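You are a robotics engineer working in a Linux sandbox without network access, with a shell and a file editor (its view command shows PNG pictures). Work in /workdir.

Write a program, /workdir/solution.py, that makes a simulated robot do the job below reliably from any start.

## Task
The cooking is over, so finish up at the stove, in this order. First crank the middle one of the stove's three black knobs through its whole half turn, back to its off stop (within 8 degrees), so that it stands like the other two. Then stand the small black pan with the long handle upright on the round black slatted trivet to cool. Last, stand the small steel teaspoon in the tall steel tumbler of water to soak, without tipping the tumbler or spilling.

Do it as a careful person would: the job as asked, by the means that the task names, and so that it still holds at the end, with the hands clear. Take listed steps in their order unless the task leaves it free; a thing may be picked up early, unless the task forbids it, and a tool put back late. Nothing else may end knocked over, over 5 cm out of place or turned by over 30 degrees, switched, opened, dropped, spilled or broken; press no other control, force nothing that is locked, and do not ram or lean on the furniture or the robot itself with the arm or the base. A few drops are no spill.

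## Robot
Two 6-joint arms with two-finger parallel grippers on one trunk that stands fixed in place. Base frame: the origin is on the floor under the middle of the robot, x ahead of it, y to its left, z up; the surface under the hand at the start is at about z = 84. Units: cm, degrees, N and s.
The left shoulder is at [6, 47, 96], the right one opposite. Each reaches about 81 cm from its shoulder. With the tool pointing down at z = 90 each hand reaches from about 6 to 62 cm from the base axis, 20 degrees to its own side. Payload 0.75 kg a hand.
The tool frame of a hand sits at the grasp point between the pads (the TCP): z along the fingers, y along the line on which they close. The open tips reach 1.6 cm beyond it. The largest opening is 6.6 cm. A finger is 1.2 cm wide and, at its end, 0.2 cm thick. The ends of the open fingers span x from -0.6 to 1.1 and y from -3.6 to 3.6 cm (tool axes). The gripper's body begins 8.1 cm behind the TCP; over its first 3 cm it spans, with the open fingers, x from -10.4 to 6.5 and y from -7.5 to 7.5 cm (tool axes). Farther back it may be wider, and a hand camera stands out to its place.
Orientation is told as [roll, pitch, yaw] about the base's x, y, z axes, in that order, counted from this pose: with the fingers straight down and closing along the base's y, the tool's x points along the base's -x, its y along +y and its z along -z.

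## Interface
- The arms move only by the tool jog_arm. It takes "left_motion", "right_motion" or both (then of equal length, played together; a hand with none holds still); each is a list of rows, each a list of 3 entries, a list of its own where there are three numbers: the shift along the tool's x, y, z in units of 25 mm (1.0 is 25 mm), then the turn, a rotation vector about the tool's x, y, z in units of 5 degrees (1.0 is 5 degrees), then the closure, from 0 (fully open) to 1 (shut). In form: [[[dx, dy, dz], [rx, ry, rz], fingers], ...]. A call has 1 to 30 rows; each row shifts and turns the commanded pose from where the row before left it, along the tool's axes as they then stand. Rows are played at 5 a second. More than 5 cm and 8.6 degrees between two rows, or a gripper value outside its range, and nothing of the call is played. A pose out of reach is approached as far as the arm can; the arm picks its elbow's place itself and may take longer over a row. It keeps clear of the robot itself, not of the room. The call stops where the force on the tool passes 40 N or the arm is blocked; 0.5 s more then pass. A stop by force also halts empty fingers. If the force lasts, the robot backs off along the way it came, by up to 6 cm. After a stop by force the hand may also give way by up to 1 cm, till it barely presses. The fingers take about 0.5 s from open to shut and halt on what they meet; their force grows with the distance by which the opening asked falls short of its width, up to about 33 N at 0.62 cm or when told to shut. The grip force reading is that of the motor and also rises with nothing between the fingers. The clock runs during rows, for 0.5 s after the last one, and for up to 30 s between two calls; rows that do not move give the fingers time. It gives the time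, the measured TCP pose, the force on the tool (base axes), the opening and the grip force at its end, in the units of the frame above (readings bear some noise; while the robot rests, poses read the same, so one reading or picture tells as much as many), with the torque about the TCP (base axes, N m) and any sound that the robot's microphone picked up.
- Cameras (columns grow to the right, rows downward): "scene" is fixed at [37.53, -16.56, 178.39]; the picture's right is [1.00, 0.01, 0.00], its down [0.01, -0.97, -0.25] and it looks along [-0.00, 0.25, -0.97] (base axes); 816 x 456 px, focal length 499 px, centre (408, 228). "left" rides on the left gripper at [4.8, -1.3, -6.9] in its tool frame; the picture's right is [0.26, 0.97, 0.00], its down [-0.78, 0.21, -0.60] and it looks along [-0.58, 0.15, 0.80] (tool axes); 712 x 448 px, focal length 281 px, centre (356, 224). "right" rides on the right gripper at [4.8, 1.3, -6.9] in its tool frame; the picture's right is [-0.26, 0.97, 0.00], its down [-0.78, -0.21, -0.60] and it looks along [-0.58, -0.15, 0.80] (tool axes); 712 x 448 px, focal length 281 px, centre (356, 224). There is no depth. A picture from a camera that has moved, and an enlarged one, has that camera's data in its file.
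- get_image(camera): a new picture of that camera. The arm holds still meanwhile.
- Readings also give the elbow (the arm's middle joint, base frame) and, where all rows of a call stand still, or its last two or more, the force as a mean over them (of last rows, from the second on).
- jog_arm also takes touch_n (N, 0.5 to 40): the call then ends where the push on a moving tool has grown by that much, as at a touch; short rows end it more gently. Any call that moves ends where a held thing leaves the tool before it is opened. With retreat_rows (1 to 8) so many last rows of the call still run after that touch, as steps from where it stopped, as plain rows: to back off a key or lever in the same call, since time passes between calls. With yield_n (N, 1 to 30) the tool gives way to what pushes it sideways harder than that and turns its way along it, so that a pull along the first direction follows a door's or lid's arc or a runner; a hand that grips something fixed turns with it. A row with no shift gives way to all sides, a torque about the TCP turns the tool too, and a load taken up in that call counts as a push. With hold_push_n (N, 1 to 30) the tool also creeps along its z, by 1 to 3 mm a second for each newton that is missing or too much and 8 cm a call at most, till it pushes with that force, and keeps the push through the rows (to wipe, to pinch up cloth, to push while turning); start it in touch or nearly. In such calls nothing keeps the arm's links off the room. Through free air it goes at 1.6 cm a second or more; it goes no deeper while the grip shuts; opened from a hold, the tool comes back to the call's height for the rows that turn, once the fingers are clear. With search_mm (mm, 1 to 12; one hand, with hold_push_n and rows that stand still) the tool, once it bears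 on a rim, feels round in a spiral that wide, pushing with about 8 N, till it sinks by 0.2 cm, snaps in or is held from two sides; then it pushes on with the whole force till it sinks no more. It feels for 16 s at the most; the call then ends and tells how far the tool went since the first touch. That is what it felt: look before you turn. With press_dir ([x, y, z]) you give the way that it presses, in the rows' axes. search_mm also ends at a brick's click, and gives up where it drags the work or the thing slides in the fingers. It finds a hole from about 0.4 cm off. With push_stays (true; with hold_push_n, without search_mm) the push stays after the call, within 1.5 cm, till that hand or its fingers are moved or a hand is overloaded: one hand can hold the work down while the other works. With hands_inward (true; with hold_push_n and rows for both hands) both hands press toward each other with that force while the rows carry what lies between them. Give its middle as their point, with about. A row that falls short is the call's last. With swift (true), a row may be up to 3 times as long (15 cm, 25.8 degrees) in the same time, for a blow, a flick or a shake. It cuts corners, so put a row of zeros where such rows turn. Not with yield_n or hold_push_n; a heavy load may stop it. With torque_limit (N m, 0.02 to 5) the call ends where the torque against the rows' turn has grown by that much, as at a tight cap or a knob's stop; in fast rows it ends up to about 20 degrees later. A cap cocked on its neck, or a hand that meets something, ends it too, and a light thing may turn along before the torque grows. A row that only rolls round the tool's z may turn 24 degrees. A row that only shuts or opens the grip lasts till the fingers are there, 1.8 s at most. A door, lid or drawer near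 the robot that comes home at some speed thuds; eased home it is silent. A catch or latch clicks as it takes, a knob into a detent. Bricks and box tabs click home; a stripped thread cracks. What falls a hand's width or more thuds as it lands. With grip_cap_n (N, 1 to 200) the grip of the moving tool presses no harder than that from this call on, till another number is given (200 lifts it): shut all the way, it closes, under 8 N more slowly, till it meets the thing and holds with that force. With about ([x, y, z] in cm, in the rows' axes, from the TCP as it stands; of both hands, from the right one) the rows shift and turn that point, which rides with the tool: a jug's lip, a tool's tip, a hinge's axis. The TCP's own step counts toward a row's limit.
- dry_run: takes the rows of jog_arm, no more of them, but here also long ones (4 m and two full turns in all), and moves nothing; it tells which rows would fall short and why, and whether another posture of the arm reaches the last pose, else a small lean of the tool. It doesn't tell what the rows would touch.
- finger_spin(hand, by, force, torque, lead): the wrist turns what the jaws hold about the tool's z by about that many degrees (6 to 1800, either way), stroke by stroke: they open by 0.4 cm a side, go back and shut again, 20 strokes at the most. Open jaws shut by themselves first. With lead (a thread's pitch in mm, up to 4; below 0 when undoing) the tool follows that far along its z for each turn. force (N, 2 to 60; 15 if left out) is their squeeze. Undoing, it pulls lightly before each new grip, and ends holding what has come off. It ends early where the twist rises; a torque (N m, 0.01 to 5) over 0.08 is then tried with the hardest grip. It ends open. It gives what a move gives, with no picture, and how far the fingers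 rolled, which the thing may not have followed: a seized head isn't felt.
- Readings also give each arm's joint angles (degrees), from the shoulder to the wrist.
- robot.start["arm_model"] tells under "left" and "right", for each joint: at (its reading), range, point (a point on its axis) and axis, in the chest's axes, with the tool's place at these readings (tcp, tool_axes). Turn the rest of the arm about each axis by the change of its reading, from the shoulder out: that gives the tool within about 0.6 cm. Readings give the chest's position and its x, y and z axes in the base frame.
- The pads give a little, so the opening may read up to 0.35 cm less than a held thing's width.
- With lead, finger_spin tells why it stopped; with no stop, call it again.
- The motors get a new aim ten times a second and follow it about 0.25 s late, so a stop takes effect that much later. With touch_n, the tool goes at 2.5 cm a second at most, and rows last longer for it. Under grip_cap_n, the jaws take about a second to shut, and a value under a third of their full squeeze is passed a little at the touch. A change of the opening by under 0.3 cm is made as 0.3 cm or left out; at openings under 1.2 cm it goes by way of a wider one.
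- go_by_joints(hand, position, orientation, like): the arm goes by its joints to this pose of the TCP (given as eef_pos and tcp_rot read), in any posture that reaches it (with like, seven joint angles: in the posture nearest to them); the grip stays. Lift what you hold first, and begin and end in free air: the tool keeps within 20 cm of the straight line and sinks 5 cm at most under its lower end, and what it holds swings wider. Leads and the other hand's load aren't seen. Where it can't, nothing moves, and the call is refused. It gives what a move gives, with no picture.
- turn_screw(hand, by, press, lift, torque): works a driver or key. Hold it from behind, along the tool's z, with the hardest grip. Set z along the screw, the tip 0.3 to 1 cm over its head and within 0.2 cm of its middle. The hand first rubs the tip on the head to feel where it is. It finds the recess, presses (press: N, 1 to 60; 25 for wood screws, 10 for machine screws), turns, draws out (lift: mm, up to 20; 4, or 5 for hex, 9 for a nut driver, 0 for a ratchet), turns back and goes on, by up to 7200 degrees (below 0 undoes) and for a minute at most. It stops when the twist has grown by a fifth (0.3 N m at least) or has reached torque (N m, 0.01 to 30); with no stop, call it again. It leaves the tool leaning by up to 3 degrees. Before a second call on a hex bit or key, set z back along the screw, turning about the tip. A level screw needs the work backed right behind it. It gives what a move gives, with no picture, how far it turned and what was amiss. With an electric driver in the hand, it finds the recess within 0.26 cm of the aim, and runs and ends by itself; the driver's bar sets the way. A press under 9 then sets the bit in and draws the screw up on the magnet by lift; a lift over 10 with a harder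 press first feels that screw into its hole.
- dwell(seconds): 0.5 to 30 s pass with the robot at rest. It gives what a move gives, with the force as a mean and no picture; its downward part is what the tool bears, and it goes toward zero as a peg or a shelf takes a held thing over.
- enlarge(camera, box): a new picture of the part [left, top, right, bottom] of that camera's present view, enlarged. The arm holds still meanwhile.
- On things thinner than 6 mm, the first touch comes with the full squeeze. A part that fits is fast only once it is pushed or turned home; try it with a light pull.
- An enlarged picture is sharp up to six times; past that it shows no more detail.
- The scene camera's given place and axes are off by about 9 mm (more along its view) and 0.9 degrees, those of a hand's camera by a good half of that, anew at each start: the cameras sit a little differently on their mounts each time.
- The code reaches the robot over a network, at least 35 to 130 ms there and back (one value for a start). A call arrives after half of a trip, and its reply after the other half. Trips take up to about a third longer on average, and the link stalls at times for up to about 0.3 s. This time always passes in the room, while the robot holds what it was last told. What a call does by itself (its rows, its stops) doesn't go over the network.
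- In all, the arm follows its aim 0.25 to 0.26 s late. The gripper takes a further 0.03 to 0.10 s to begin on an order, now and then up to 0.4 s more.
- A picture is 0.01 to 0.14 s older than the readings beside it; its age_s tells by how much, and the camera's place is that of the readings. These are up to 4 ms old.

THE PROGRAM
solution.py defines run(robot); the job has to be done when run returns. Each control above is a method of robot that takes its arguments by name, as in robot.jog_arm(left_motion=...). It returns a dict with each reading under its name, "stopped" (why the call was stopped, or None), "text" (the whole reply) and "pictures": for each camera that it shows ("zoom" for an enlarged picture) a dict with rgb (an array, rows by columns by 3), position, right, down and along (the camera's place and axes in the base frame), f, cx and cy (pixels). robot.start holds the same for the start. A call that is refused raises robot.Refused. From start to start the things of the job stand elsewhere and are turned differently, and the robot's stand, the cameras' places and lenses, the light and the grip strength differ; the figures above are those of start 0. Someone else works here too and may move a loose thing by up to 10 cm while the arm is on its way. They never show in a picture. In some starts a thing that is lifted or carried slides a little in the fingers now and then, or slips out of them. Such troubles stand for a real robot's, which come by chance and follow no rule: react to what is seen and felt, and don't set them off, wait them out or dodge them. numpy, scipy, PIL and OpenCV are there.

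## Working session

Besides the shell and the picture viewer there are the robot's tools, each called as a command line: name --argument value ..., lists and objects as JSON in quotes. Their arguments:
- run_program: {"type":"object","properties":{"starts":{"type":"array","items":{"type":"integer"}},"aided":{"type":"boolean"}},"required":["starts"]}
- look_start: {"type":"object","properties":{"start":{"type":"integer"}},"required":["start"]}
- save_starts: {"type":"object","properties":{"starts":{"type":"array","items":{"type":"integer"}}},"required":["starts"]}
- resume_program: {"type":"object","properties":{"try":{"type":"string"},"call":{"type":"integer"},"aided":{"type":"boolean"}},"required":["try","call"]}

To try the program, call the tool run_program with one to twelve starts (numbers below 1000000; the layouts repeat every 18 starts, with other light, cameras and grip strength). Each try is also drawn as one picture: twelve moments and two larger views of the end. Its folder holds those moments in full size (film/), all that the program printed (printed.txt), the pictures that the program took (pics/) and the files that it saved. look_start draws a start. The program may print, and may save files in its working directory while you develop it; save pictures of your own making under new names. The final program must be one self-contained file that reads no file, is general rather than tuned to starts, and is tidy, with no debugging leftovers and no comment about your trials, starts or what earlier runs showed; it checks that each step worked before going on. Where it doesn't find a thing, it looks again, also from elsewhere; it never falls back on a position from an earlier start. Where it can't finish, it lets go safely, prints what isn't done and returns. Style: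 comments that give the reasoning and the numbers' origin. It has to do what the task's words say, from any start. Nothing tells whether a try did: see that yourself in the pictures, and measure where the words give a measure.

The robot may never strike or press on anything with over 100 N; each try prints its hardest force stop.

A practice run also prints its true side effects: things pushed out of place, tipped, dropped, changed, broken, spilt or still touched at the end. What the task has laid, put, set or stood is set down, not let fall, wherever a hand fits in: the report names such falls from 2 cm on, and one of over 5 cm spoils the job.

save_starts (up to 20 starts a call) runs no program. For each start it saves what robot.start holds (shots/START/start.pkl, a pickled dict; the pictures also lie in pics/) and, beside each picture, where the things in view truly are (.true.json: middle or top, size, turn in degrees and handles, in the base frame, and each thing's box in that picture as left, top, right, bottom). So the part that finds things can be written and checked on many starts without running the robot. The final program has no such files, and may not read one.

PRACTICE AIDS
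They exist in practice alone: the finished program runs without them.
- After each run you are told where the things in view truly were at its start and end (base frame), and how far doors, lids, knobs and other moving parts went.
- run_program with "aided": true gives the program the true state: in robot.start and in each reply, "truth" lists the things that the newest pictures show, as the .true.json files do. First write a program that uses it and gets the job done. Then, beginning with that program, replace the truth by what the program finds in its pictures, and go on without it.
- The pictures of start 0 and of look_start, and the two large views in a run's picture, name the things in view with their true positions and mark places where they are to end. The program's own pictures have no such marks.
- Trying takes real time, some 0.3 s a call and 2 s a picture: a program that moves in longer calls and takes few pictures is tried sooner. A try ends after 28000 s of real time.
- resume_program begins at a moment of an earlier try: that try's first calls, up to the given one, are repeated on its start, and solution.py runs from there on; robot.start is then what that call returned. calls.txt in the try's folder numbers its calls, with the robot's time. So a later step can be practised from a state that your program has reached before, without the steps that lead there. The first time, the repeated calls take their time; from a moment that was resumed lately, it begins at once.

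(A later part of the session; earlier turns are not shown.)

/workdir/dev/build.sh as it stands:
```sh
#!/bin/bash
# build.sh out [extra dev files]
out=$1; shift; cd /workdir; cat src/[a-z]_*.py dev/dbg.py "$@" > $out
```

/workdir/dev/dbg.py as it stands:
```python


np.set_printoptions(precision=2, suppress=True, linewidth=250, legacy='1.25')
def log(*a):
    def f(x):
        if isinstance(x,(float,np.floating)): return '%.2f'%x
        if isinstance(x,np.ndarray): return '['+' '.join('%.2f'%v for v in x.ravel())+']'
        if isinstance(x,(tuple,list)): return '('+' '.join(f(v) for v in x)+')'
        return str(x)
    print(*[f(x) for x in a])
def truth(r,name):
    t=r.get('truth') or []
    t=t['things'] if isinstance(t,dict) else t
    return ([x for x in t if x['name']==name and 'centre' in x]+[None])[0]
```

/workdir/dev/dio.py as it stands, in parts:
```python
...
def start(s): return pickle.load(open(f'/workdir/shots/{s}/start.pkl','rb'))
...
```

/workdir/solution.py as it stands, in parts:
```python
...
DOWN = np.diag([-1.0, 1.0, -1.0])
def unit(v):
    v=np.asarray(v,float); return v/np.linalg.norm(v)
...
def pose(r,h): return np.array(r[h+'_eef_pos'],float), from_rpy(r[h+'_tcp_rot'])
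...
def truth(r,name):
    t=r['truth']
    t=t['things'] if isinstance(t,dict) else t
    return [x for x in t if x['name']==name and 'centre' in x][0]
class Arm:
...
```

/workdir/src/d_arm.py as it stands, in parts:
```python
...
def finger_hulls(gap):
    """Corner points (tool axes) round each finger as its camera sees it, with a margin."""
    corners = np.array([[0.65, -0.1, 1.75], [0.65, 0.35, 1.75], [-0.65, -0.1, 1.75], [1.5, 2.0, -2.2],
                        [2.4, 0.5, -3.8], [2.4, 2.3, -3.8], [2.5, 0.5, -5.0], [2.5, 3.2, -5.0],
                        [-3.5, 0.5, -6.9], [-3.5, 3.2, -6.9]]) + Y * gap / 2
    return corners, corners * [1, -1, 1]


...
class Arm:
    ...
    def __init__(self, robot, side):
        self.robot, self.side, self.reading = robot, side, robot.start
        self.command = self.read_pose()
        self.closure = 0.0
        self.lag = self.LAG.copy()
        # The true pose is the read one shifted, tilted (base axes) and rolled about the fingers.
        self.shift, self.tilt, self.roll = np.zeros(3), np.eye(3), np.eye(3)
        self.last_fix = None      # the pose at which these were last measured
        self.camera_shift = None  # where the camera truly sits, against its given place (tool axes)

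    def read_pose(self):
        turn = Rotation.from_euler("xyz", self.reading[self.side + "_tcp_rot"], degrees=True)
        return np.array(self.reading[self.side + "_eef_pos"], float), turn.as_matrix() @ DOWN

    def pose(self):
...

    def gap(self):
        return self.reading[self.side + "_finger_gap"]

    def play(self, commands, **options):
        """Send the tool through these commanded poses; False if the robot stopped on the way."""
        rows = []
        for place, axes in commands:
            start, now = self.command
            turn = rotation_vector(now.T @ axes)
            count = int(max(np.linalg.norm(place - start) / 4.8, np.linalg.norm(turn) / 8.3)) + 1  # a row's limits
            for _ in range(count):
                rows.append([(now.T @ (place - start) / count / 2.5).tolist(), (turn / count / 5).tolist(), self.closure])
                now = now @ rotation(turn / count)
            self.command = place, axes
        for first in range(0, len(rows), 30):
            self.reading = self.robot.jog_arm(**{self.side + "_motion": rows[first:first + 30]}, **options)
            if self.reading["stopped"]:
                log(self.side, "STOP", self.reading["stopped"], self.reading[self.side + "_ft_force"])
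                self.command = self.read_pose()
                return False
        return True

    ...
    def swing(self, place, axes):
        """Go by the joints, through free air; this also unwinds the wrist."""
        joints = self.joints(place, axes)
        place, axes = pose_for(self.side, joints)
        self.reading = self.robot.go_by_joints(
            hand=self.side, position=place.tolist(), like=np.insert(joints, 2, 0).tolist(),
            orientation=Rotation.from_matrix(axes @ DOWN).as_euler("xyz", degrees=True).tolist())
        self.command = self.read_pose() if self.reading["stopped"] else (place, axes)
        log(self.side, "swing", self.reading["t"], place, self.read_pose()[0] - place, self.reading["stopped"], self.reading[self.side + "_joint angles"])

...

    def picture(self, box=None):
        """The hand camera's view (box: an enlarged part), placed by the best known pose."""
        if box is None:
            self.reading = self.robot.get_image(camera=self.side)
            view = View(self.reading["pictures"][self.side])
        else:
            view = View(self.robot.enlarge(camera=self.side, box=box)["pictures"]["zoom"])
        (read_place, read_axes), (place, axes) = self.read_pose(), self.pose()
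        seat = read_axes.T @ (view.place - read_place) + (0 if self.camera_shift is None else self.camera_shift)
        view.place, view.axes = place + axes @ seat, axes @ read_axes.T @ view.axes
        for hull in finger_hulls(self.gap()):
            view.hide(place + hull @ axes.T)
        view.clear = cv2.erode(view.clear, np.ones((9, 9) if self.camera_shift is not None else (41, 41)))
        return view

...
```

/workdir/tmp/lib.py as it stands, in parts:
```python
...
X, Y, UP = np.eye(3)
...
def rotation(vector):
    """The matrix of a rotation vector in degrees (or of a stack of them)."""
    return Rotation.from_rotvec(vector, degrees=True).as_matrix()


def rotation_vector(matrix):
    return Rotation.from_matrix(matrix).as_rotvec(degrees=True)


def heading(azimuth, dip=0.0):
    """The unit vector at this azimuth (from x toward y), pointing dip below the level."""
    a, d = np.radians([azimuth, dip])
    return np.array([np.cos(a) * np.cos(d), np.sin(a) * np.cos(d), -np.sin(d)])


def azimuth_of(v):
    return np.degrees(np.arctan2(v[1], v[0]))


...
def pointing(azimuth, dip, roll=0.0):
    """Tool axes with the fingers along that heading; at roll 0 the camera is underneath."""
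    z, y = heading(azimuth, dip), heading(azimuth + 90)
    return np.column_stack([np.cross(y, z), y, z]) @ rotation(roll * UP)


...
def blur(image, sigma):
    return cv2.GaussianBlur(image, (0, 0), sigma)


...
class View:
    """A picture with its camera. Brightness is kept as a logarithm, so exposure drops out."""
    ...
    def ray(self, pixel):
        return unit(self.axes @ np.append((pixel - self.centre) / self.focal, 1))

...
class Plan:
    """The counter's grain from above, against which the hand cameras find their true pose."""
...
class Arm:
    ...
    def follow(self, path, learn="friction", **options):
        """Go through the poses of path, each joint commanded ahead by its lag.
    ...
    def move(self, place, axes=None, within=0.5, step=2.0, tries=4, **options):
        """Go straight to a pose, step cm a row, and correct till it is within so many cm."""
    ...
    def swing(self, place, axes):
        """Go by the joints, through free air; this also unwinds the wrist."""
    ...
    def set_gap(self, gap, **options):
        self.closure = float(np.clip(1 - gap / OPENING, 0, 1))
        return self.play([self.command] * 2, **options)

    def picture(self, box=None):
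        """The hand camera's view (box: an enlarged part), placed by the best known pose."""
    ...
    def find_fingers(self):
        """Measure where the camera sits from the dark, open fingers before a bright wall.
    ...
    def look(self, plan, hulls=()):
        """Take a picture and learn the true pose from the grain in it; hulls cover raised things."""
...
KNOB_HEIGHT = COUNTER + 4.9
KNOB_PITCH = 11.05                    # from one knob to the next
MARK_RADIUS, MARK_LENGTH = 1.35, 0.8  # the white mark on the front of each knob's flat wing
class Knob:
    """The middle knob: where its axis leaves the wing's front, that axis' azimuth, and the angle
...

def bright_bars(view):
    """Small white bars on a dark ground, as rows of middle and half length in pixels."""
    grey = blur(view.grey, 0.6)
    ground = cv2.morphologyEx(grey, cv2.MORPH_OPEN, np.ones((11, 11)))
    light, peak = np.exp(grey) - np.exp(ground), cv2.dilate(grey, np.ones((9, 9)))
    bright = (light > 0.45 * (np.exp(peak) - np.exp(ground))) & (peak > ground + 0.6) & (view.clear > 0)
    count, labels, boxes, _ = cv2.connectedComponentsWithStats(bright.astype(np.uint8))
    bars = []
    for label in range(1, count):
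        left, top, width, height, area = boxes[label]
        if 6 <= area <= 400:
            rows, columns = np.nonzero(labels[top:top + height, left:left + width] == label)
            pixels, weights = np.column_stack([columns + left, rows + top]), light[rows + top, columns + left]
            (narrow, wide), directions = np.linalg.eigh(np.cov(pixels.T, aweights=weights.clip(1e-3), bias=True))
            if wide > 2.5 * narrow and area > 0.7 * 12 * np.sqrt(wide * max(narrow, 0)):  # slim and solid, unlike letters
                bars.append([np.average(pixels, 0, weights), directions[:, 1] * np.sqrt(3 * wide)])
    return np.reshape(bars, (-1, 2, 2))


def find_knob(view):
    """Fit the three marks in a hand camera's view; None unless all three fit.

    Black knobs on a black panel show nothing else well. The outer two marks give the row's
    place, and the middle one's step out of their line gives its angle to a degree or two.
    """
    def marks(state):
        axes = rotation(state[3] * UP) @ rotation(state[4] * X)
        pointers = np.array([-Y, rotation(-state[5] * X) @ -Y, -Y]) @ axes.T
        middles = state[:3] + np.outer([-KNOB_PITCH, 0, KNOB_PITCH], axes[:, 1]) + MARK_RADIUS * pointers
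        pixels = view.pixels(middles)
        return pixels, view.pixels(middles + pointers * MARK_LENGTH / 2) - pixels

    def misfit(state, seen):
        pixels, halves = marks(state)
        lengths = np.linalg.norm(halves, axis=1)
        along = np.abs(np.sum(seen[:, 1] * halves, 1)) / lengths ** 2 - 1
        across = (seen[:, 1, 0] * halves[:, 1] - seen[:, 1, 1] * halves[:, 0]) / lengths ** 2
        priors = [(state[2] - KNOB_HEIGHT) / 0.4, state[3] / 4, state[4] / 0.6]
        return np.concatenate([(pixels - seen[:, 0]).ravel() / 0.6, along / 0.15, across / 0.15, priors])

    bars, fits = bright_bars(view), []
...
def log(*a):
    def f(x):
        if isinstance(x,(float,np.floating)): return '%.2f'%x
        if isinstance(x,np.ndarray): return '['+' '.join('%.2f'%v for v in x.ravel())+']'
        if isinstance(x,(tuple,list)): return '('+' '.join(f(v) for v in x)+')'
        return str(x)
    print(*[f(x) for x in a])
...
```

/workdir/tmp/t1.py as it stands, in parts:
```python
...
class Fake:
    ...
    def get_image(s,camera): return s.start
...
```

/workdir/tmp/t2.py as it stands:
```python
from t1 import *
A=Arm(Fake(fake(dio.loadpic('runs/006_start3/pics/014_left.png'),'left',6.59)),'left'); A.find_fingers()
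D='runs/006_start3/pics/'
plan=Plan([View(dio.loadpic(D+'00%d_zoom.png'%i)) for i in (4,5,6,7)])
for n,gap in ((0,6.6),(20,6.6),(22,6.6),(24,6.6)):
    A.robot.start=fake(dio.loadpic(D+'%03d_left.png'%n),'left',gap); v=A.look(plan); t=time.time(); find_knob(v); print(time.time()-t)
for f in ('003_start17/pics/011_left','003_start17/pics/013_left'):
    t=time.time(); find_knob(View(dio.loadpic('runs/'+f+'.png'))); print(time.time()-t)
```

View /workdir/tmp/m.png

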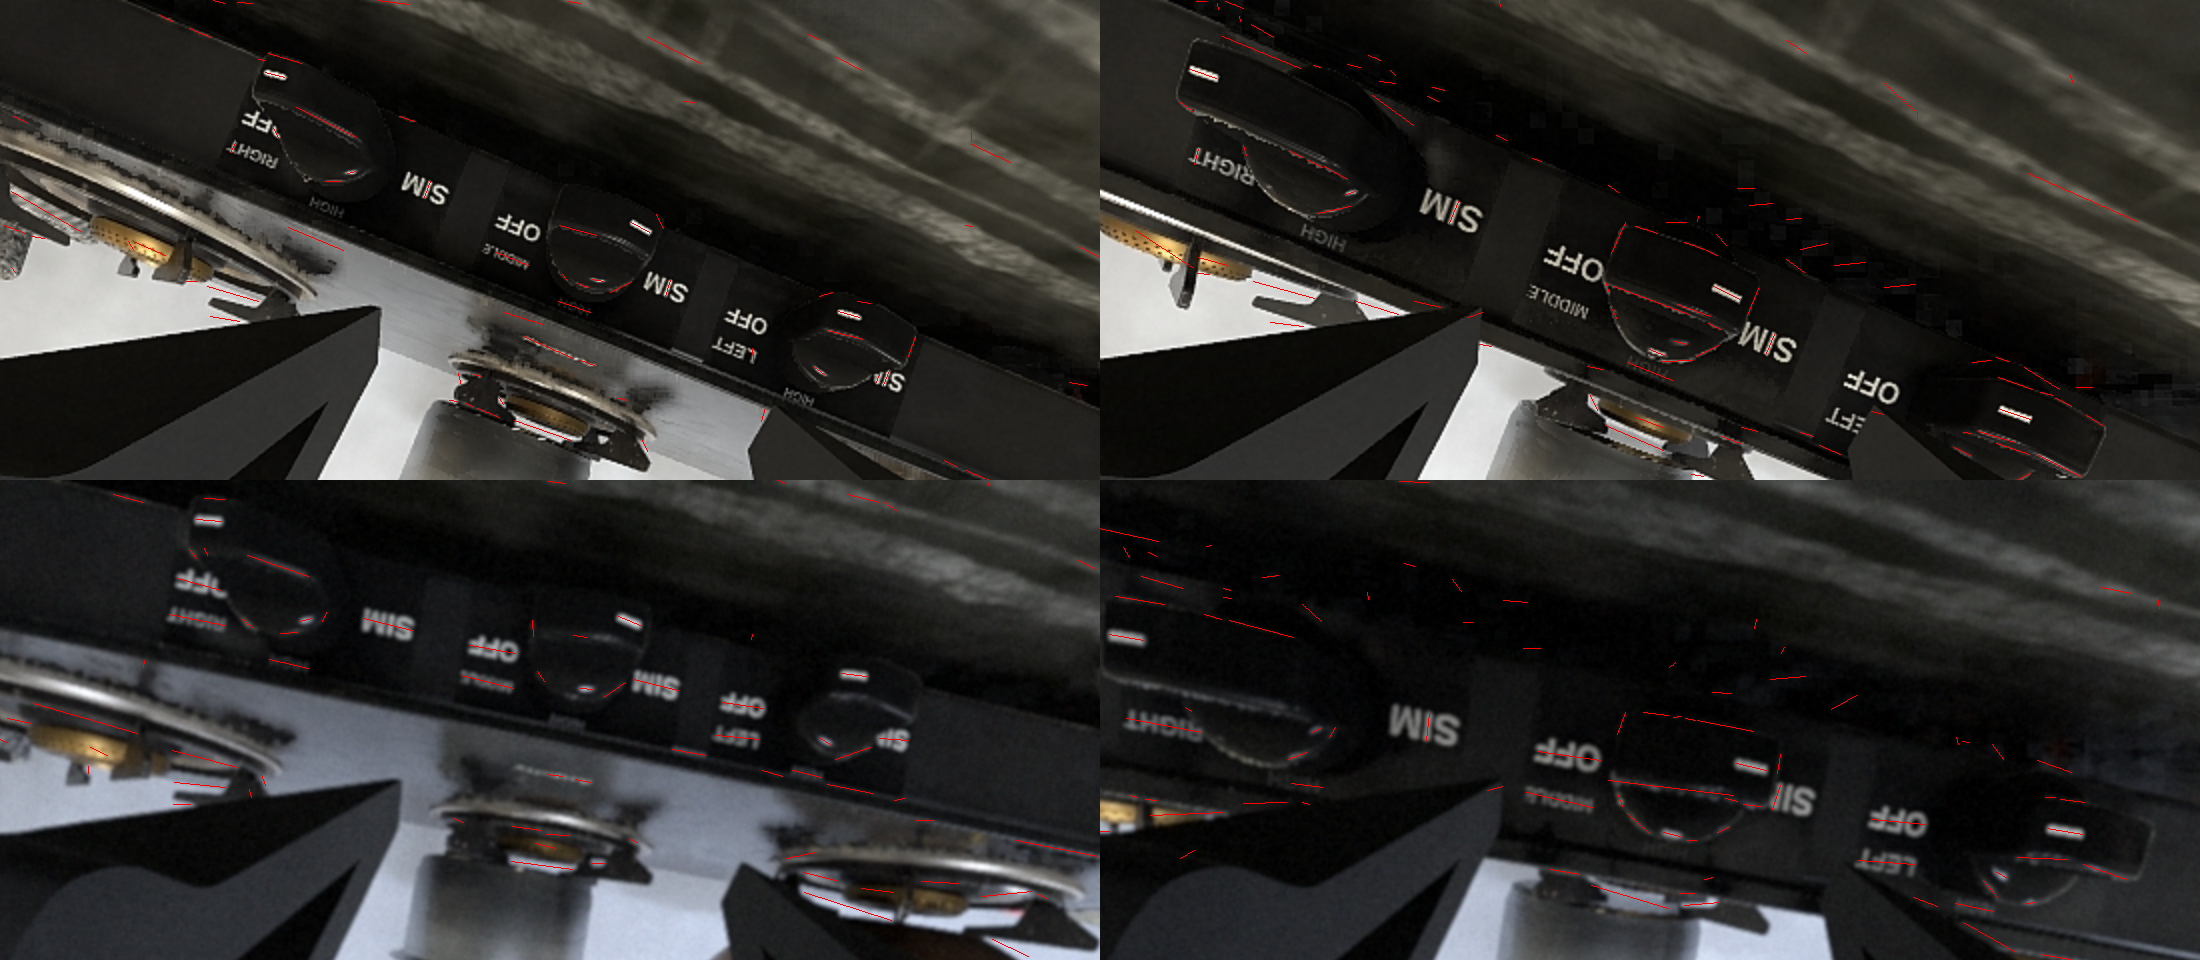

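```bash
cd /workdir && python3 - <<'E'
s=open('src/e_knobfind.py').read()
a=s.index('def bright_bars'); 
s=s[:a]+'''def bright_bars(view):
    """Small white bars on a dark ground: their middles and half lengths in pixels, and their light."""
    grey = np.exp(blur(view.grey, 0.6))
    ground = cv2.morphologyEx(grey, cv2.MORPH_OPEN, np.ones((11, 11)))
    light, peak = grey - ground, cv2.dilate(grey, np.ones((9, 9)))
    bright = (light > 0.45 * (peak - ground)) & (peak > 2 * ground + 15) & (view.clear > 0)
    count, labels, boxes, _ = cv2.connectedComponentsWithStats(bright.astype(np.uint8))
    bars = []
    for label in range(1, count):
        left, top, width, height, area = boxes[label]
        if 6 <= area <= 400:
            rows, columns = np.nonzero(labels[top:top + height, left:left + width] == label)
            pixels, weights = np.column_stack([columns + left, rows + top]), light[rows + top, columns + left].clip(1)
            (narrow, wide), directions = np.linalg.eigh(np.cov(pixels.T, aweights=weights, bias=True))
            if wide > 2.5 * narrow and area > 0.7 * 12 * np.sqrt(wide * max(narrow, 0)):  # slim and solid, unlike letters
                bars.append([*np.average(pixels, 0, weights), *directions[:, 1] * np.sqrt(3 * wide), weights.max()])
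    return np.reshape(bars, (-1, 5))


def find_knob(view):
    """Fit the three marks in a hand camera's view; None unless all three fit.

    Black knobs on a black panel show nothing else well. The outer two marks give the row's
    place, and the middle one's step out of their line gives its angle to a degree or two.
    Glints and lettering fail on their length, direction or light.
    """
    def misfit(state, seen):
        axes = rotation(state[3] * UP) @ rotation(state[4] * X)
        pointers = np.array([-Y, rotation(-state[5] * X) @ -Y, -Y]) @ axes.T
        middles = state[:3] + np.outer([-KNOB_PITCH, 0, KNOB_PITCH], axes[:, 1]) + MARK_RADIUS * pointers
        pixels = view.pixels(middles)
        halves = view.pixels(middles + pointers * MARK_LENGTH / 2) - pixels
        along = np.abs(np.sum(seen[:, 2:4] * halves, 1)) / np.sum(halves ** 2, 1) - 1
        across = (seen[:, 2] * halves[:, 1] - seen[:, 3] * halves[:, 0]) / np.sum(halves ** 2, 1)
        dimmer = np.log(seen[:, 4] / seen[:, 4].max())
        priors = [(state[2] - KNOB_HEIGHT) / 0.4, state[3] / 4, state[4] / 0.6]
        return np.concatenate([along / 0.15, across / 0.15, dimmer / 0.3, priors, (pixels - seen[:, :2]).ravel() / 0.6])

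    bars, fits = bright_bars(view), []
    rays = np.array([view.ray(bar[:2]) for bar in bars])
    for i, j in itertools.permutations(range(len(bars)), 2):
        if not 15 < azimuth_of(rays[j]) - azimuth_of(rays[i]) < 130:
            continue
        depths = np.linalg.solve(np.column_stack([-rays[i, :2], rays[j, :2]]), [0, 2 * KNOB_PITCH])
        outer = view.place + depths[:, None] * rays[[i, j]]
        if depths.min() < 5 or np.abs(outer[:, 2] - KNOB_HEIGHT).max() > 1.8:
            continue
        front = outer.mean(0) + MARK_RADIUS * Y
        if np.abs(misfit(np.r_[front, 0, 0, 0], bars[[i, i, j]])[[0, 2, 3, 5, 6, 8]]).max() > 4:
            continue
        for k in np.flatnonzero(np.linalg.norm(np.cross(rays, front - view.place), axis=1) < MARK_RADIUS + 1.5):
            seen = bars[[i, k, j]]
            state = min((np.r_[front, 0, 0, left] for left in range(0, 181, 20)), key=lambda s: np.abs(misfit(s, seen)).sum())
            fits.append(least_squares(misfit, state, args=(seen,), x_scale=[1, 1, 1, 3, 3, 30], max_nfev=15))
    fits = sorted((fit for fit in fits if -12 < fit.x[5] < 192), key=lambda fit: fit.cost)
    log("knob", len(bars), len(fits), [(f.cost, f.x) for f in fits[:2]])
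    if fits and fits[0].cost < 12:
        return Knob(fits[0].x[:3], fits[0].x[3], fits[0].x[5])
    return None


'''
open('src/e_knobfind.py','w').write(s)
E
dev/build.sh tmp/lib.py; python3 tmp/t2.py | grep -v look
```

```text
left fingers [-0.24 -0.17 0.33] [1.22]
knob 78 0 ()
0.07825970649719238
knob 52 4 ((2.04 [69.51 13.27 89.12 -0.06 0.36 179.53]) (25.18 [69.33 12.96 89.22 2.80 1.60 149.07]))
0.09266471862792969
knob 46 45 ((1.68 [69.54 13.27 89.03 -0.07 0.14 179.90]) (17.32 [65.55 15.63 89.37 5.53 -0.99 19.36]))
0.3735651969909668
knob 28 3 ((19.52 [77.15 5.92 88.94 -6.90 -0.04 -10.22]) (33.77 [76.51 5.71 88.96 -2.84 -0.00 -7.10]))
0.07998085021972656
knob 60 11 ((9.52 [71.43 12.76 88.23 3.17 -1.79 179.89]) (20.79 [71.31 12.32 88.35 6.77 0.13 149.32]))
0.18744134902954102
knob 50 63 ((11.87 [71.79 13.17 88.52 2.33 -2.55 180.19]) (17.05 [72.78 13.76 89.22 -6.33 0.11 182.05]))
0.690514087677002
```

```bash
cd /workdir && cat > dev/x1.py <<'E'
def scene_tiles(robot):
    return [View(robot.enlarge(camera="scene", box=[l, t, l + 416, t + 232])["pictures"]["zoom"]) for l in (0, 400) for t in (0, 224)]

def knob_pose(knob, phase, depth, az, dip):
    axis = heading(knob.azimuth)
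    z = heading(knob.azimuth + az, dip)
    y = unit(np.cross(rotation(phase * axis) @ UP, z))
    return knob.front + depth * axis - 0.6 * z, np.column_stack([np.cross(y, z), y, z])

def run(robot):
    L, R = Arm(robot, 'left'), Arm(robot, 'right')
    mode = int(abs(robot.start['pictures']['scene']['f'])) % 2
    R.swing(np.array([16, -20, 108.]), DOWN); L.swing(np.array([16, 20, 108.]), DOWN)
    robot.get_image(camera='scene')
    plan = Plan(scene_tiles(robot))
    L.swing(np.array([50, 20, 106.]), pointing(-12, 30)); L.set_gap(6.6); L.find_fingers()
    L.move(np.array([54, 15, 100.]), pointing(-10, 40)); knob = find_knob(L.look(plan))
    def now(tag):
        t = truth(L.reading, 'middle gas knob'); r = L.reading
        log(tag, r['t'], 'NOW', t and t['now'], 'gap', L.gap(), r['left_gripper_force'], 'F', r['left_ft_force'], 'T', r['left_torque'], 'q', r['left_joint angles'], r.get('sound'))
    def inspect():
        L.set_gap(6.6)
        L.move(knob.front + [-7.5, 0, 4.5], pointing(-10, 32), within=0.4); k = find_knob(L.look(plan)); now('inspect'); return k or knob
    def stroke(a, b, depth, gap, cap, az=-12, dip=28):
        L.set_gap(gap)
        L.move(*knob_pose(knob, a, -3.5, az, dip), within=0.3); L.look(plan)
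        L.move(*knob_pose(knob, a, -1.5, az, dip), within=0.15, step=1)
        L.move(*knob_pose(knob, a, depth, az, dip), within=0.15, step=1); now('in'); L.picture()
        L.set_gap(0, grip_cap_n=cap); now('gripped'); L.picture()
        ph = np.linspace(a, b, int(abs(b - a) / 6) + 2)[1:]
        for part in np.array_split(ph, max(1, len(ph) // 5)):
            ok = L.follow([knob_pose(knob, f, depth, az, dip) for f in part], learn=None); now('phase %.0f' % part[-1])
            log('   off', L.pose()[0] - knob_pose(knob, part[-1], depth, az, dip)[0], rotation_vector(knob_pose(knob, part[-1], depth, az, dip)[1].T @ L.pose()[1]))
        L.picture(); robot.get_image(camera='scene')
        L.set_gap(L.gap() + 1.0); now('open')
        L.move(*knob_pose(knob, b, -4, az, dip), step=1); now('out')
    knob = inspect()
    if mode == 0:
        stroke(180 - knob.left, 75, 1.6, 6.6, 15)
        knob = inspect()
        stroke(90 - knob.left, 100, 1.0, 4.0, 20)
    else:
        stroke(90 - knob.left, 100, 0.9, 3.4, 20, dip=28, az=-14)
    knob = inspect()
E
dev/build.sh solution.py dev/x1.py; python3 - <<'E'
import pickle
for s in range(18): print(s,int(pickle.load(open(f'/workdir/shots/{s}/start.pkl','rb'))['pictures']['scene']['f'])%2,end='; ')
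E
```

```text
0 1; 1 1; 2 0; 3 0; 4 0; 5 0; 6 0; 7 0; 8 1; 9 0; 10 1; 11 0; 12 0; 13 0; 14 1; 15 0; 16 1; 17 1; 
```

run_program --starts '[2,0]' --aided true

```text
start 2: the program crashed; ended at 6 s after 10 calls; force stops 0; side effects: none; picture: runs/010_start2/film.png
truly, at the start (base frame, cm): middle gas knob middle [72.7, 17.4, 88.9], turned to 180.0 degrees (shut 0.0, open 180.0); small black tempering pan middle [42.0, 3.2, 87.3], turned -90.0 degrees; trivet top [38.0, 33.0, 85.8], turned -90.0 degrees; teaspoon middle [55.0, 0.0, 84.7], turned -90.0 degrees; trivet middle [38.0, 33.0, 84.9], turned -90.0 degrees; steel tumbler middle [44.0, -12.0, 89.2], turned -90.0 degrees; lighter plunger middle [60.1, 1.4, 85.0], slid to -0.0 (shut 0.0, open 1.4); kitchen scale middle [40.0, -37.0, 84.9], turned -86.0 degrees; left gas knob middle [72.7, 28.3, 88.9], turned to -0.0 degrees (shut 0.0, open 180.0); kitchen scale tare button middle [31.8, -43.1, 85.9], slid to -0.0 (shut 0.0, open 0.2); steel gas lighter middle [68.0, -0.5, 84.9], turned 166.0 degrees; right gas knob middle [72.7, 6.2, 88.9], turned to -0.0 degrees (shut 0.0, open 180.0); pot tongs handle middle [66.0, 45.9, 85.3], turned to -6.0 degrees (shut -6.0, open 35.0); steel pot tongs middle [63.6, 47.2, 85.6], turned 151.0 degrees
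truly, at the end (base frame, cm): middle gas knob middle [72.7, 17.4, 88.9], turned to 180.0 degrees (shut 0.0, open 180.0); small black tempering pan middle [42.0, 3.2, 87.3], turned -90.0 degrees; trivet top [38.0, 33.0, 85.8], turned -90.0 degrees; teaspoon middle [55.0, 0.0, 84.7], turned -90.0 degrees; tumbler top [44.0, -12.0, 84.4], turned -90.0 degrees; trivet middle [38.0, 33.0, 84.9], turned -90.0 degrees; lighter plunger middle [60.1, 1.4, 85.0], slid to -0.0 (shut 0.0, open 1.4); left gas knob middle [72.7, 28.3, 88.9], turned to -0.0 degrees (shut 0.0, open 180.0); right gas knob middle [72.7, 6.2, 88.9], turned to -0.0 degrees (shut 0.0, open 180.0); steel gas lighter middle [68.0, -0.5, 84.9], turned 166.0 degrees; steel tumbler middle [44.0, -12.0, 89.2], turned -90.0 degrees; kitchen scale tare button middle [31.8, -43.1, 85.9], slid to -0.0 (shut 0.0, open 0.2); pot tongs handle middle [66.0, 45.9, 85.3], turned to -6.0 degrees (shut -6.0, open 35.0); steel pot tongs middle [63.6, 47.2, 85.6], turned 151.0 degrees; kitchen scale middle [40.0, -37.0, 84.9], turned -86.0 degrees; top drawer middle [48.8, 38.5, 72.3], slid to 0.0 (shut 0.0, open 47.5)
truly, parts that move: middle gas knob turns from 0 (shut) to 180 (open) degrees: 180 at the start, 180 to 180 on the way, 180 at the end; lighter plunger slides from 0 (shut) to 14 (open) mm: -0 at the start, -0 to -0 on the way, -0 at the end; left gas knob turns from 0 (shut) to 180 (open) degrees: -0 at the start, -0 to -0 on the way, -0 at the end; kitchen scale tare button slides from 0 (shut) to 2 (open) mm: -0 at the start, -0 to -0 on the way, -0 at the end; right gas knob turns from 0 (shut) to 180 (open) degrees: -0 at the start, -0 to -0 on the way, -0 at the end; pot tongs handle turns from -6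 (shut) to 35 (open) degrees: -6 at the start, -6 to -6 on the way, -6 at the end; top drawer slides from 0 (shut) to 475 (open) mm: 0 at the start, 0 to 0 on the way, 0 at the end
right swing 1.50 [16.00 -20.00 108.00] [0.24 0.26 -0.71] None (69.50 -11.80 0.00 100.50 -0.10 92.90 69.30)
left swing 2.80 [16.00 20.00 108.00] [0.33 -0.39 -0.76] None (69.40 -11.60 0.00 100.40 0.00 92.60 69.40)
left swing 5.20 [50.00 20.00 106.00] [-0.12 -0.06 -0.12] None (41.20 2.90 0.00 105.90 -60.70 29.20 73.30)
Traceback (most recent call last):
  File "solution.py", line 571, in run
    L.swing(np.array([50, 20, 106.]), pointing(-12, 30)); L.set_gap(6.6); L.find_fingers()
                                                                          ~~~~~~~~~~~~~~^^
  File "solution.py", line 419, in find_fingers
    view, (place, axes) = self.picture(), self.pose()
                          ~~~~~~~~~~~~^^
  File "solution.py", line 404, in picture
    (read_place, read_axes), (place, axes) = self.read_pose(), self.pose()
                                             ~~~~~~~~~~~~~~^^
  File "solution.py", line 306, in read_pose
    turn = Rotation.from_euler("xyz", self.reading[self.side + "_tcp_rot"], degrees=True)
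                                      ~~~~~~~~~~~~^^^^^^^^^^^^^^^^^^^^^^^^
KeyError: 'left_tcp_rot'

start 0: the program crashed; ended at 6 s after 10 calls; force stops 0; side effects: none; picture: runs/010_start0/film.png
truly, at the start (base frame, cm): middle gas knob middle [72.7, 12.4, 88.9], turned to 180.0 degrees (shut 0.0, open 180.0); small black tempering pan middle [42.0, -1.7, 87.3], turned -90.0 degrees; trivet top [38.0, 28.0, 85.8], turned -90.0 degrees; teaspoon middle [55.0, -5.0, 84.7], turned -90.0 degrees; steel tumbler middle [44.0, -17.0, 89.2], turned -90.0 degrees; trivet middle [38.0, 28.0, 84.9], turned -90.0 degrees; lighter plunger middle [60.1, -3.6, 85.0], slid to -0.0 (shut 0.0, open 1.4); kitchen scale middle [40.0, -42.0, 84.9], turned -86.0 degrees; steel gas lighter middle [68.0, -5.5, 84.9], turned 166.0 degrees; left gas knob middle [72.7, 23.3, 88.9], turned to -0.0 degrees (shut 0.0, open 180.0); pot tongs handle middle [66.0, 40.9, 85.3], turned to -6.0 degrees (shut -6.0, open 35.0); steel pot tongs middle [63.6, 42.2, 85.6], turned 151.0 degrees; tall steel besan tin lid middle [65.0, -40.0, 96.5], turned -90.0 degrees; tall steel besan tin middle [65.0, -40.0, 90.5], turned -90.0 degrees; right gas knob middle [72.7, 1.2, 88.9], turned to -0.0 degrees (shut 0.0, open 180.0)
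truly, at the end (base frame, cm): middle gas knob middle [72.7, 12.4, 88.9], turned to 180.0 degrees (shut 0.0, open 180.0); small black tempering pan middle [42.0, -1.7, 87.3], turned -90.0 degrees; trivet top [38.0, 28.0, 85.8], turned -90.0 degrees; teaspoon middle [55.0, -5.0, 84.7], turned -90.0 degrees; tumbler top [44.0, -17.0, 84.4], turned -90.0 degrees; trivet middle [38.0, 28.0, 84.9], turned -90.0 degrees; left gas knob middle [72.7, 23.3, 88.9], turned to -0.0 degrees (shut 0.0, open 180.0); lighter plunger middle [60.1, -3.6, 85.0], slid to -0.0 (shut 0.0, open 1.4); steel tumbler middle [44.0, -17.0, 89.2], turned -90.0 degrees; right gas knob middle [72.7, 1.2, 88.9], turned to -0.0 degrees (shut 0.0, open 180.0); pot tongs handle middle [66.0, 40.9, 85.3], turned to -6.0 degrees (shut -6.0, open 35.0); steel pot tongs middle [63.6, 42.2, 85.6], turned 151.0 degrees; steel gas lighter middle [68.0, -5.5, 84.9], turned 166.0 degrees; top drawer middle [48.8, 33.5, 72.3], slid to 0.0 (shut 0.0, open 47.5); wooden spoon middle [83.3, 32.2, 102.8], turned -116.0 degrees; kitchen scale middle [40.0, -42.0, 84.9], turned -86.0 degrees
truly, parts that move: middle gas knob turns from 0 (shut) to 180 (open) degrees: 180 at the start, 180 to 180 on the way, 180 at the end; lighter plunger slides from 0 (shut) to 14 (open) mm: -0 at the start, -0 to -0 on the way, -0 at the end; left gas knob turns from 0 (shut) to 180 (open) degrees: -0 at the start, -0 to -0 on the way, -0 at the end; pot tongs handle turns from -6 (shut) to 35 (open) degrees: -6 at the start, -6 to -6 on the way, -6 at the end; right gas knob turns from 0 (shut) to 180 (open) degrees: -0 at the start, -0 to -0 on the way, -0 at the end; top drawer slides from 0 (shut) to 475 (open) mm: 0 at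 the start, 0 to 0 on the way, 0 at the end
right swing 1.30 [16.00 -20.00 108.00] [0.30 0.44 -0.70] None (69.40 -11.90 0.00 100.50 0.10 92.30 69.40)
left swing 2.70 [16.00 20.00 108.00] [0.30 -0.32 -0.67] None (69.40 -12.10 0.00 100.70 0.00 92.30 69.30)
left swing 5.20 [50.00 20.00 106.00] [-0.10 -0.08 -0.10] None (41.20 2.90 0.00 105.80 -60.70 29.20 73.20)
Traceback (most recent call last):
  File "solution.py", line 571, in run
    L.swing(np.array([50, 20, 106.]), pointing(-12, 30)); L.set_gap(6.6); L.find_fingers()
                                                                          ~~~~~~~~~~~~~~^^
  File "solution.py", line 419, in find_fingers
    view, (place, axes) = self.picture(), self.pose()
                          ~~~~~~~~~~~~^^
  File "solution.py", line 404, in picture
    (read_place, read_axes), (place, axes) = self.read_pose(), self.pose()
                                             ~~~~~~~~~~~~~~^^
  File "solution.py", line 306, in read_pose
    turn = Rotation.from_euler("xyz", self.reading[self.side + "_tcp_rot"], degrees=True)
                                      ~~~~~~~~~~~~^^^^^^^^^^^^^^^^^^^^^^^^
KeyError: 'left_tcp_rot'
```

```bash
cd /workdir && python3 - <<'E'
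s=open('src/d_arm.py').read()
s=s.replace('''        self.robot, self.side, self.reading = robot, side, robot.start
        self.command = self.read_pose()
''','''        self.robot, self.side = robot, side
        self.take(robot.start)
        self.command = place, axes = self.read
        camera = View(robot.start["pictures"][side])
        self.seat = axes.T @ (camera.place - place), axes.T @ camera.axes  # the camera in tool axes
''')
s=s.replace('''    def read_pose(self):
        turn = Rotation.from_euler("xyz", self.reading[self.side + "_tcp_rot"], degrees=True)
        return np.array(self.reading[self.side + "_eef_pos"], float), turn.as_matrix() @ DOWN
''','''    def take(self, reply):
        self.reading = reply
        turn = Rotation.from_euler("xyz", reply[self.side + "_tcp_rot"], degrees=True)
        self.read = np.array(reply[self.side + "_eef_pos"], float), turn.as_matrix() @ DOWN
        self.gap = reply[self.side + "_finger_gap"]
''')
s=s.replace('''    def gap(self):
        return self.reading[self.side + "_finger_gap"]

''','').replace('self.gap()','self.gap')
s=s.replace('self.reading = self.robot.jog_arm(**{self.side + "_motion": rows[first:first + 30]}, **options)','self.take(self.robot.jog_arm(**{self.side + "_motion": rows[first:first + 30]}, **options))')
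s=s.replace('''self.reading = self.robot.go_by_joints(''','self.take(self.robot.go_by_joints(').replace('''as_euler("xyz", degrees=True).tolist())
''','''as_euler("xyz", degrees=True).tolist()))
''')
a=s.index('    def picture'); b=s.index('        for hull in finger_hulls(self.gap)')
s=s[:a]+'''    def picture(self):
        """The hand camera's view, placed by the best known pose, with the fingers left out."""
        self.reply = self.robot.get_image(camera=self.side)
        view = View(self.reply["pictures"][self.side])
        read_axes = Rotation.from_matrix(view.axes @ self.seat[1].T).as_matrix()
        self.read = view.place - read_axes @ self.seat[0], read_axes  # a picture comes without readings
        place, axes = self.pose()
        view.place = place + axes @ (self.seat[0] + (0 if self.camera_shift is None else self.camera_shift))
        view.axes = axes @ self.seat[1]
'''+s[b:]
s=s.replace('self.read_pose()','self.read')
open('src/d_arm.py','w').write(s)
s=open('dev/dbg.py').read().replace("    print(*[f(x) for x in a])","    print(*[f(x) for x in a],file=LOG,flush=True)").replace("def log(","import sys as _s\nLOG=_s.stdout if __name__=='lib' else open('log.txt','w')\ndef log(")
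open('dev/dbg.py','w').write(s)
s=open('dev/x1.py').read().replace('L.gap()','L.gap').replace("t = truth(L.reading, 'middle gas knob')","t = truth(L.reply if tag=='inspect' else L.reading, 'middle gas knob')")
open('dev/x1.py','w').write(s)
E
dev/build.sh solution.py dev/x1.py
```

```text
(no output)
```

run_program --starts '[2,0]' --aided true

```text
start 2: the program ran to its end; ended at 85 s after 63 calls; force stops 3, the hardest at 57 N; side effects: none; picture: runs/011_start2/film.png
truly, at the start (base frame, cm): middle gas knob middle [72.7, 17.4, 88.9], turned to 180.0 degrees (shut 0.0, open 180.0); small black tempering pan middle [42.0, 3.2, 87.3], turned -90.0 degrees; trivet top [38.0, 33.0, 85.8], turned -90.0 degrees; teaspoon middle [55.0, 0.0, 84.7], turned -90.0 degrees; trivet middle [38.0, 33.0, 84.9], turned -90.0 degrees; steel tumbler middle [44.0, -12.0, 89.2], turned -90.0 degrees; lighter plunger middle [60.1, 1.4, 85.0], slid to -0.0 (shut 0.0, open 1.4); kitchen scale middle [40.0, -37.0, 84.9], turned -86.0 degrees; left gas knob middle [72.7, 28.3, 88.9], turned to -0.0 degrees (shut 0.0, open 180.0); kitchen scale tare button middle [31.8, -43.1, 85.9], slid to -0.0 (shut 0.0, open 0.2); steel gas lighter middle [68.0, -0.5, 84.9], turned 166.0 degrees; right gas knob middle [72.7, 6.2, 88.9], turned to -0.0 degrees (shut 0.0, open 180.0); pot tongs handle middle [66.0, 45.9, 85.3], turned to -6.0 degrees (shut -6.0, open 35.0); steel pot tongs middle [63.6, 47.2, 85.6], turned 151.0 degrees
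truly, at the end (base frame, cm): middle gas knob middle [72.7, 17.4, 88.9], turned to 23.2 degrees (shut 0.0, open 180.0); small black tempering pan middle [42.0, 3.2, 87.3], turned -90.0 degrees; trivet top [38.0, 33.0, 85.8], turned -90.0 degrees; teaspoon middle [55.0, 0.0, 84.7], turned -90.0 degrees; tumbler top [44.0, -12.0, 84.4], turned -90.0 degrees; left gas knob middle [72.7, 28.3, 88.9], turned to -0.0 degrees (shut 0.0, open 180.0); right gas knob middle [72.7, 6.2, 88.9], turned to -0.0 degrees (shut 0.0, open 180.0); lighter plunger middle [60.1, 1.4, 85.0], slid to -0.0 (shut 0.0, open 1.4); steel gas lighter middle [68.0, -0.5, 84.9], turned 166.0 degrees; steel pot tongs middle [63.6, 47.2, 85.6], turned 151.0 degrees; pot tongs handle middle [66.0, 45.9, 85.3], turned to -6.0 degrees (shut -6.0, open 35.0); trivet middle [38.0, 33.0, 84.9], turned -90.0 degrees; wooden spoon middle [83.3, 37.2, 102.8], turned -116.0 degrees; top drawer middle [48.8, 38.5, 72.3], slid to 0.0 (shut 0.0, open 47.5); steel tumbler middle [44.0, -12.0, 89.2], turned -90.0 degrees; kitchen scale tare button middle [31.8, -43.1, 85.9], slid to -0.0 (shut 0.0, open 0.2)
truly, parts that move: middle gas knob turns from 0 (shut) to 180 (open) degrees: 180 at the start, 22.8 to 180 on the way, 23.2 at the end; lighter plunger slides from 0 (shut) to 14 (open) mm: -0 at the start, -0 to -0 on the way, -0 at the end; left gas knob turns from 0 (shut) to 180 (open) degrees: -0 at the start, -0 to -0 on the way, -0 at the end; kitchen scale tare button slides from 0 (shut) to 2 (open) mm: -0 at the start, -0 to -0 on the way, -0 at the end; right gas knob turns from 0 (shut) to 180 (open) degrees: -0 at the start, -0 to -0 on the way, -0 at the end; pot tongs handle turns from -6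 (shut) to 35 (open) degrees: -6 at the start, -6 to -6 on the way, -6 at the end; top drawer slides from 0 (shut) to 475 (open) mm: 0 at the start, 0 to 0 on the way, 0 at the end

start 0: the program ran to its end; ended at 58 s after 43 calls; force stops 3, the hardest at 76 N; side effects: none; picture: runs/011_start0/film.png
truly, at the start (base frame, cm): middle gas knob middle [72.7, 12.4, 88.9], turned to 180.0 degrees (shut 0.0, open 180.0); small black tempering pan middle [42.0, -1.7, 87.3], turned -90.0 degrees; trivet top [38.0, 28.0, 85.8], turned -90.0 degrees; teaspoon middle [55.0, -5.0, 84.7], turned -90.0 degrees; steel tumbler middle [44.0, -17.0, 89.2], turned -90.0 degrees; trivet middle [38.0, 28.0, 84.9], turned -90.0 degrees; lighter plunger middle [60.1, -3.6, 85.0], slid to -0.0 (shut 0.0, open 1.4); kitchen scale middle [40.0, -42.0, 84.9], turned -86.0 degrees; steel gas lighter middle [68.0, -5.5, 84.9], turned 166.0 degrees; left gas knob middle [72.7, 23.3, 88.9], turned to -0.0 degrees (shut 0.0, open 180.0); pot tongs handle middle [66.0, 40.9, 85.3], turned to -6.0 degrees (shut -6.0, open 35.0); steel pot tongs middle [63.6, 42.2, 85.6], turned 151.0 degrees; tall steel besan tin lid middle [65.0, -40.0, 96.5], turned -90.0 degrees; tall steel besan tin middle [65.0, -40.0, 90.5], turned -90.0 degrees; right gas knob middle [72.7, 1.2, 88.9], turned to -0.0 degrees (shut 0.0, open 180.0)
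truly, at the end (base frame, cm): middle gas knob middle [72.7, 12.4, 88.9], turned to 13.2 degrees (shut 0.0, open 180.0); small black tempering pan middle [42.0, -1.7, 87.3], turned -90.0 degrees; teaspoon middle [55.0, -5.0, 84.7], turned -90.0 degrees; tumbler top [44.0, -17.0, 84.4], turned -90.0 degrees; left gas knob middle [72.7, 23.3, 88.9], turned to -0.0 degrees (shut 0.0, open 180.0); right gas knob middle [72.7, 1.2, 88.9], turned to -0.0 degrees (shut 0.0, open 180.0); lighter plunger middle [60.1, -3.6, 85.0], slid to -0.0 (shut 0.0, open 1.4); steel gas lighter middle [68.0, -5.5, 84.9], turned 166.0 degrees; steel pot tongs middle [63.6, 42.2, 85.6], turned 151.0 degrees; pot tongs handle middle [66.0, 40.9, 85.3], turned to -6.0 degrees (shut -6.0, open 35.0); trivet middle [38.0, 28.0, 84.9], turned -90.0 degrees; wooden spoon middle [83.3, 32.2, 102.8], turned -116.0 degrees; top drawer middle [48.8, 33.5, 72.3], slid to 0.0 (shut 0.0, open 47.5); steel tumbler middle [44.0, -17.0, 89.2], turned -90.0 degrees; black pan support middle [89.2, -14.5, 94.4], turned -42.0 degrees; right brass burner middle [89.2, -14.5, 94.3], turned -90.0 degrees
truly, parts that move: middle gas knob turns from 0 (shut) to 180 (open) degrees: 180 at the start, 13.2 to 180 on the way, 13.2 at the end; lighter plunger slides from 0 (shut) to 14 (open) mm: -0 at the start, -0 to -0 on the way, -0 at the end; left gas knob turns from 0 (shut) to 180 (open) degrees: -0 at the start, -0 to -0 on the way, -0 at the end; pot tongs handle turns from -6 (shut) to 35 (open) degrees: -6 at the start, -6 to -6 on the way, -6 at the end; right gas knob turns from 0 (shut) to 180 (open) degrees: -0 at the start, -0 to -0 on the way, -0 at the end; top drawer slides from 0 (shut) to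 475 (open) mm: 0 at the start, 0 to 0 on the way, 0 at the end
```

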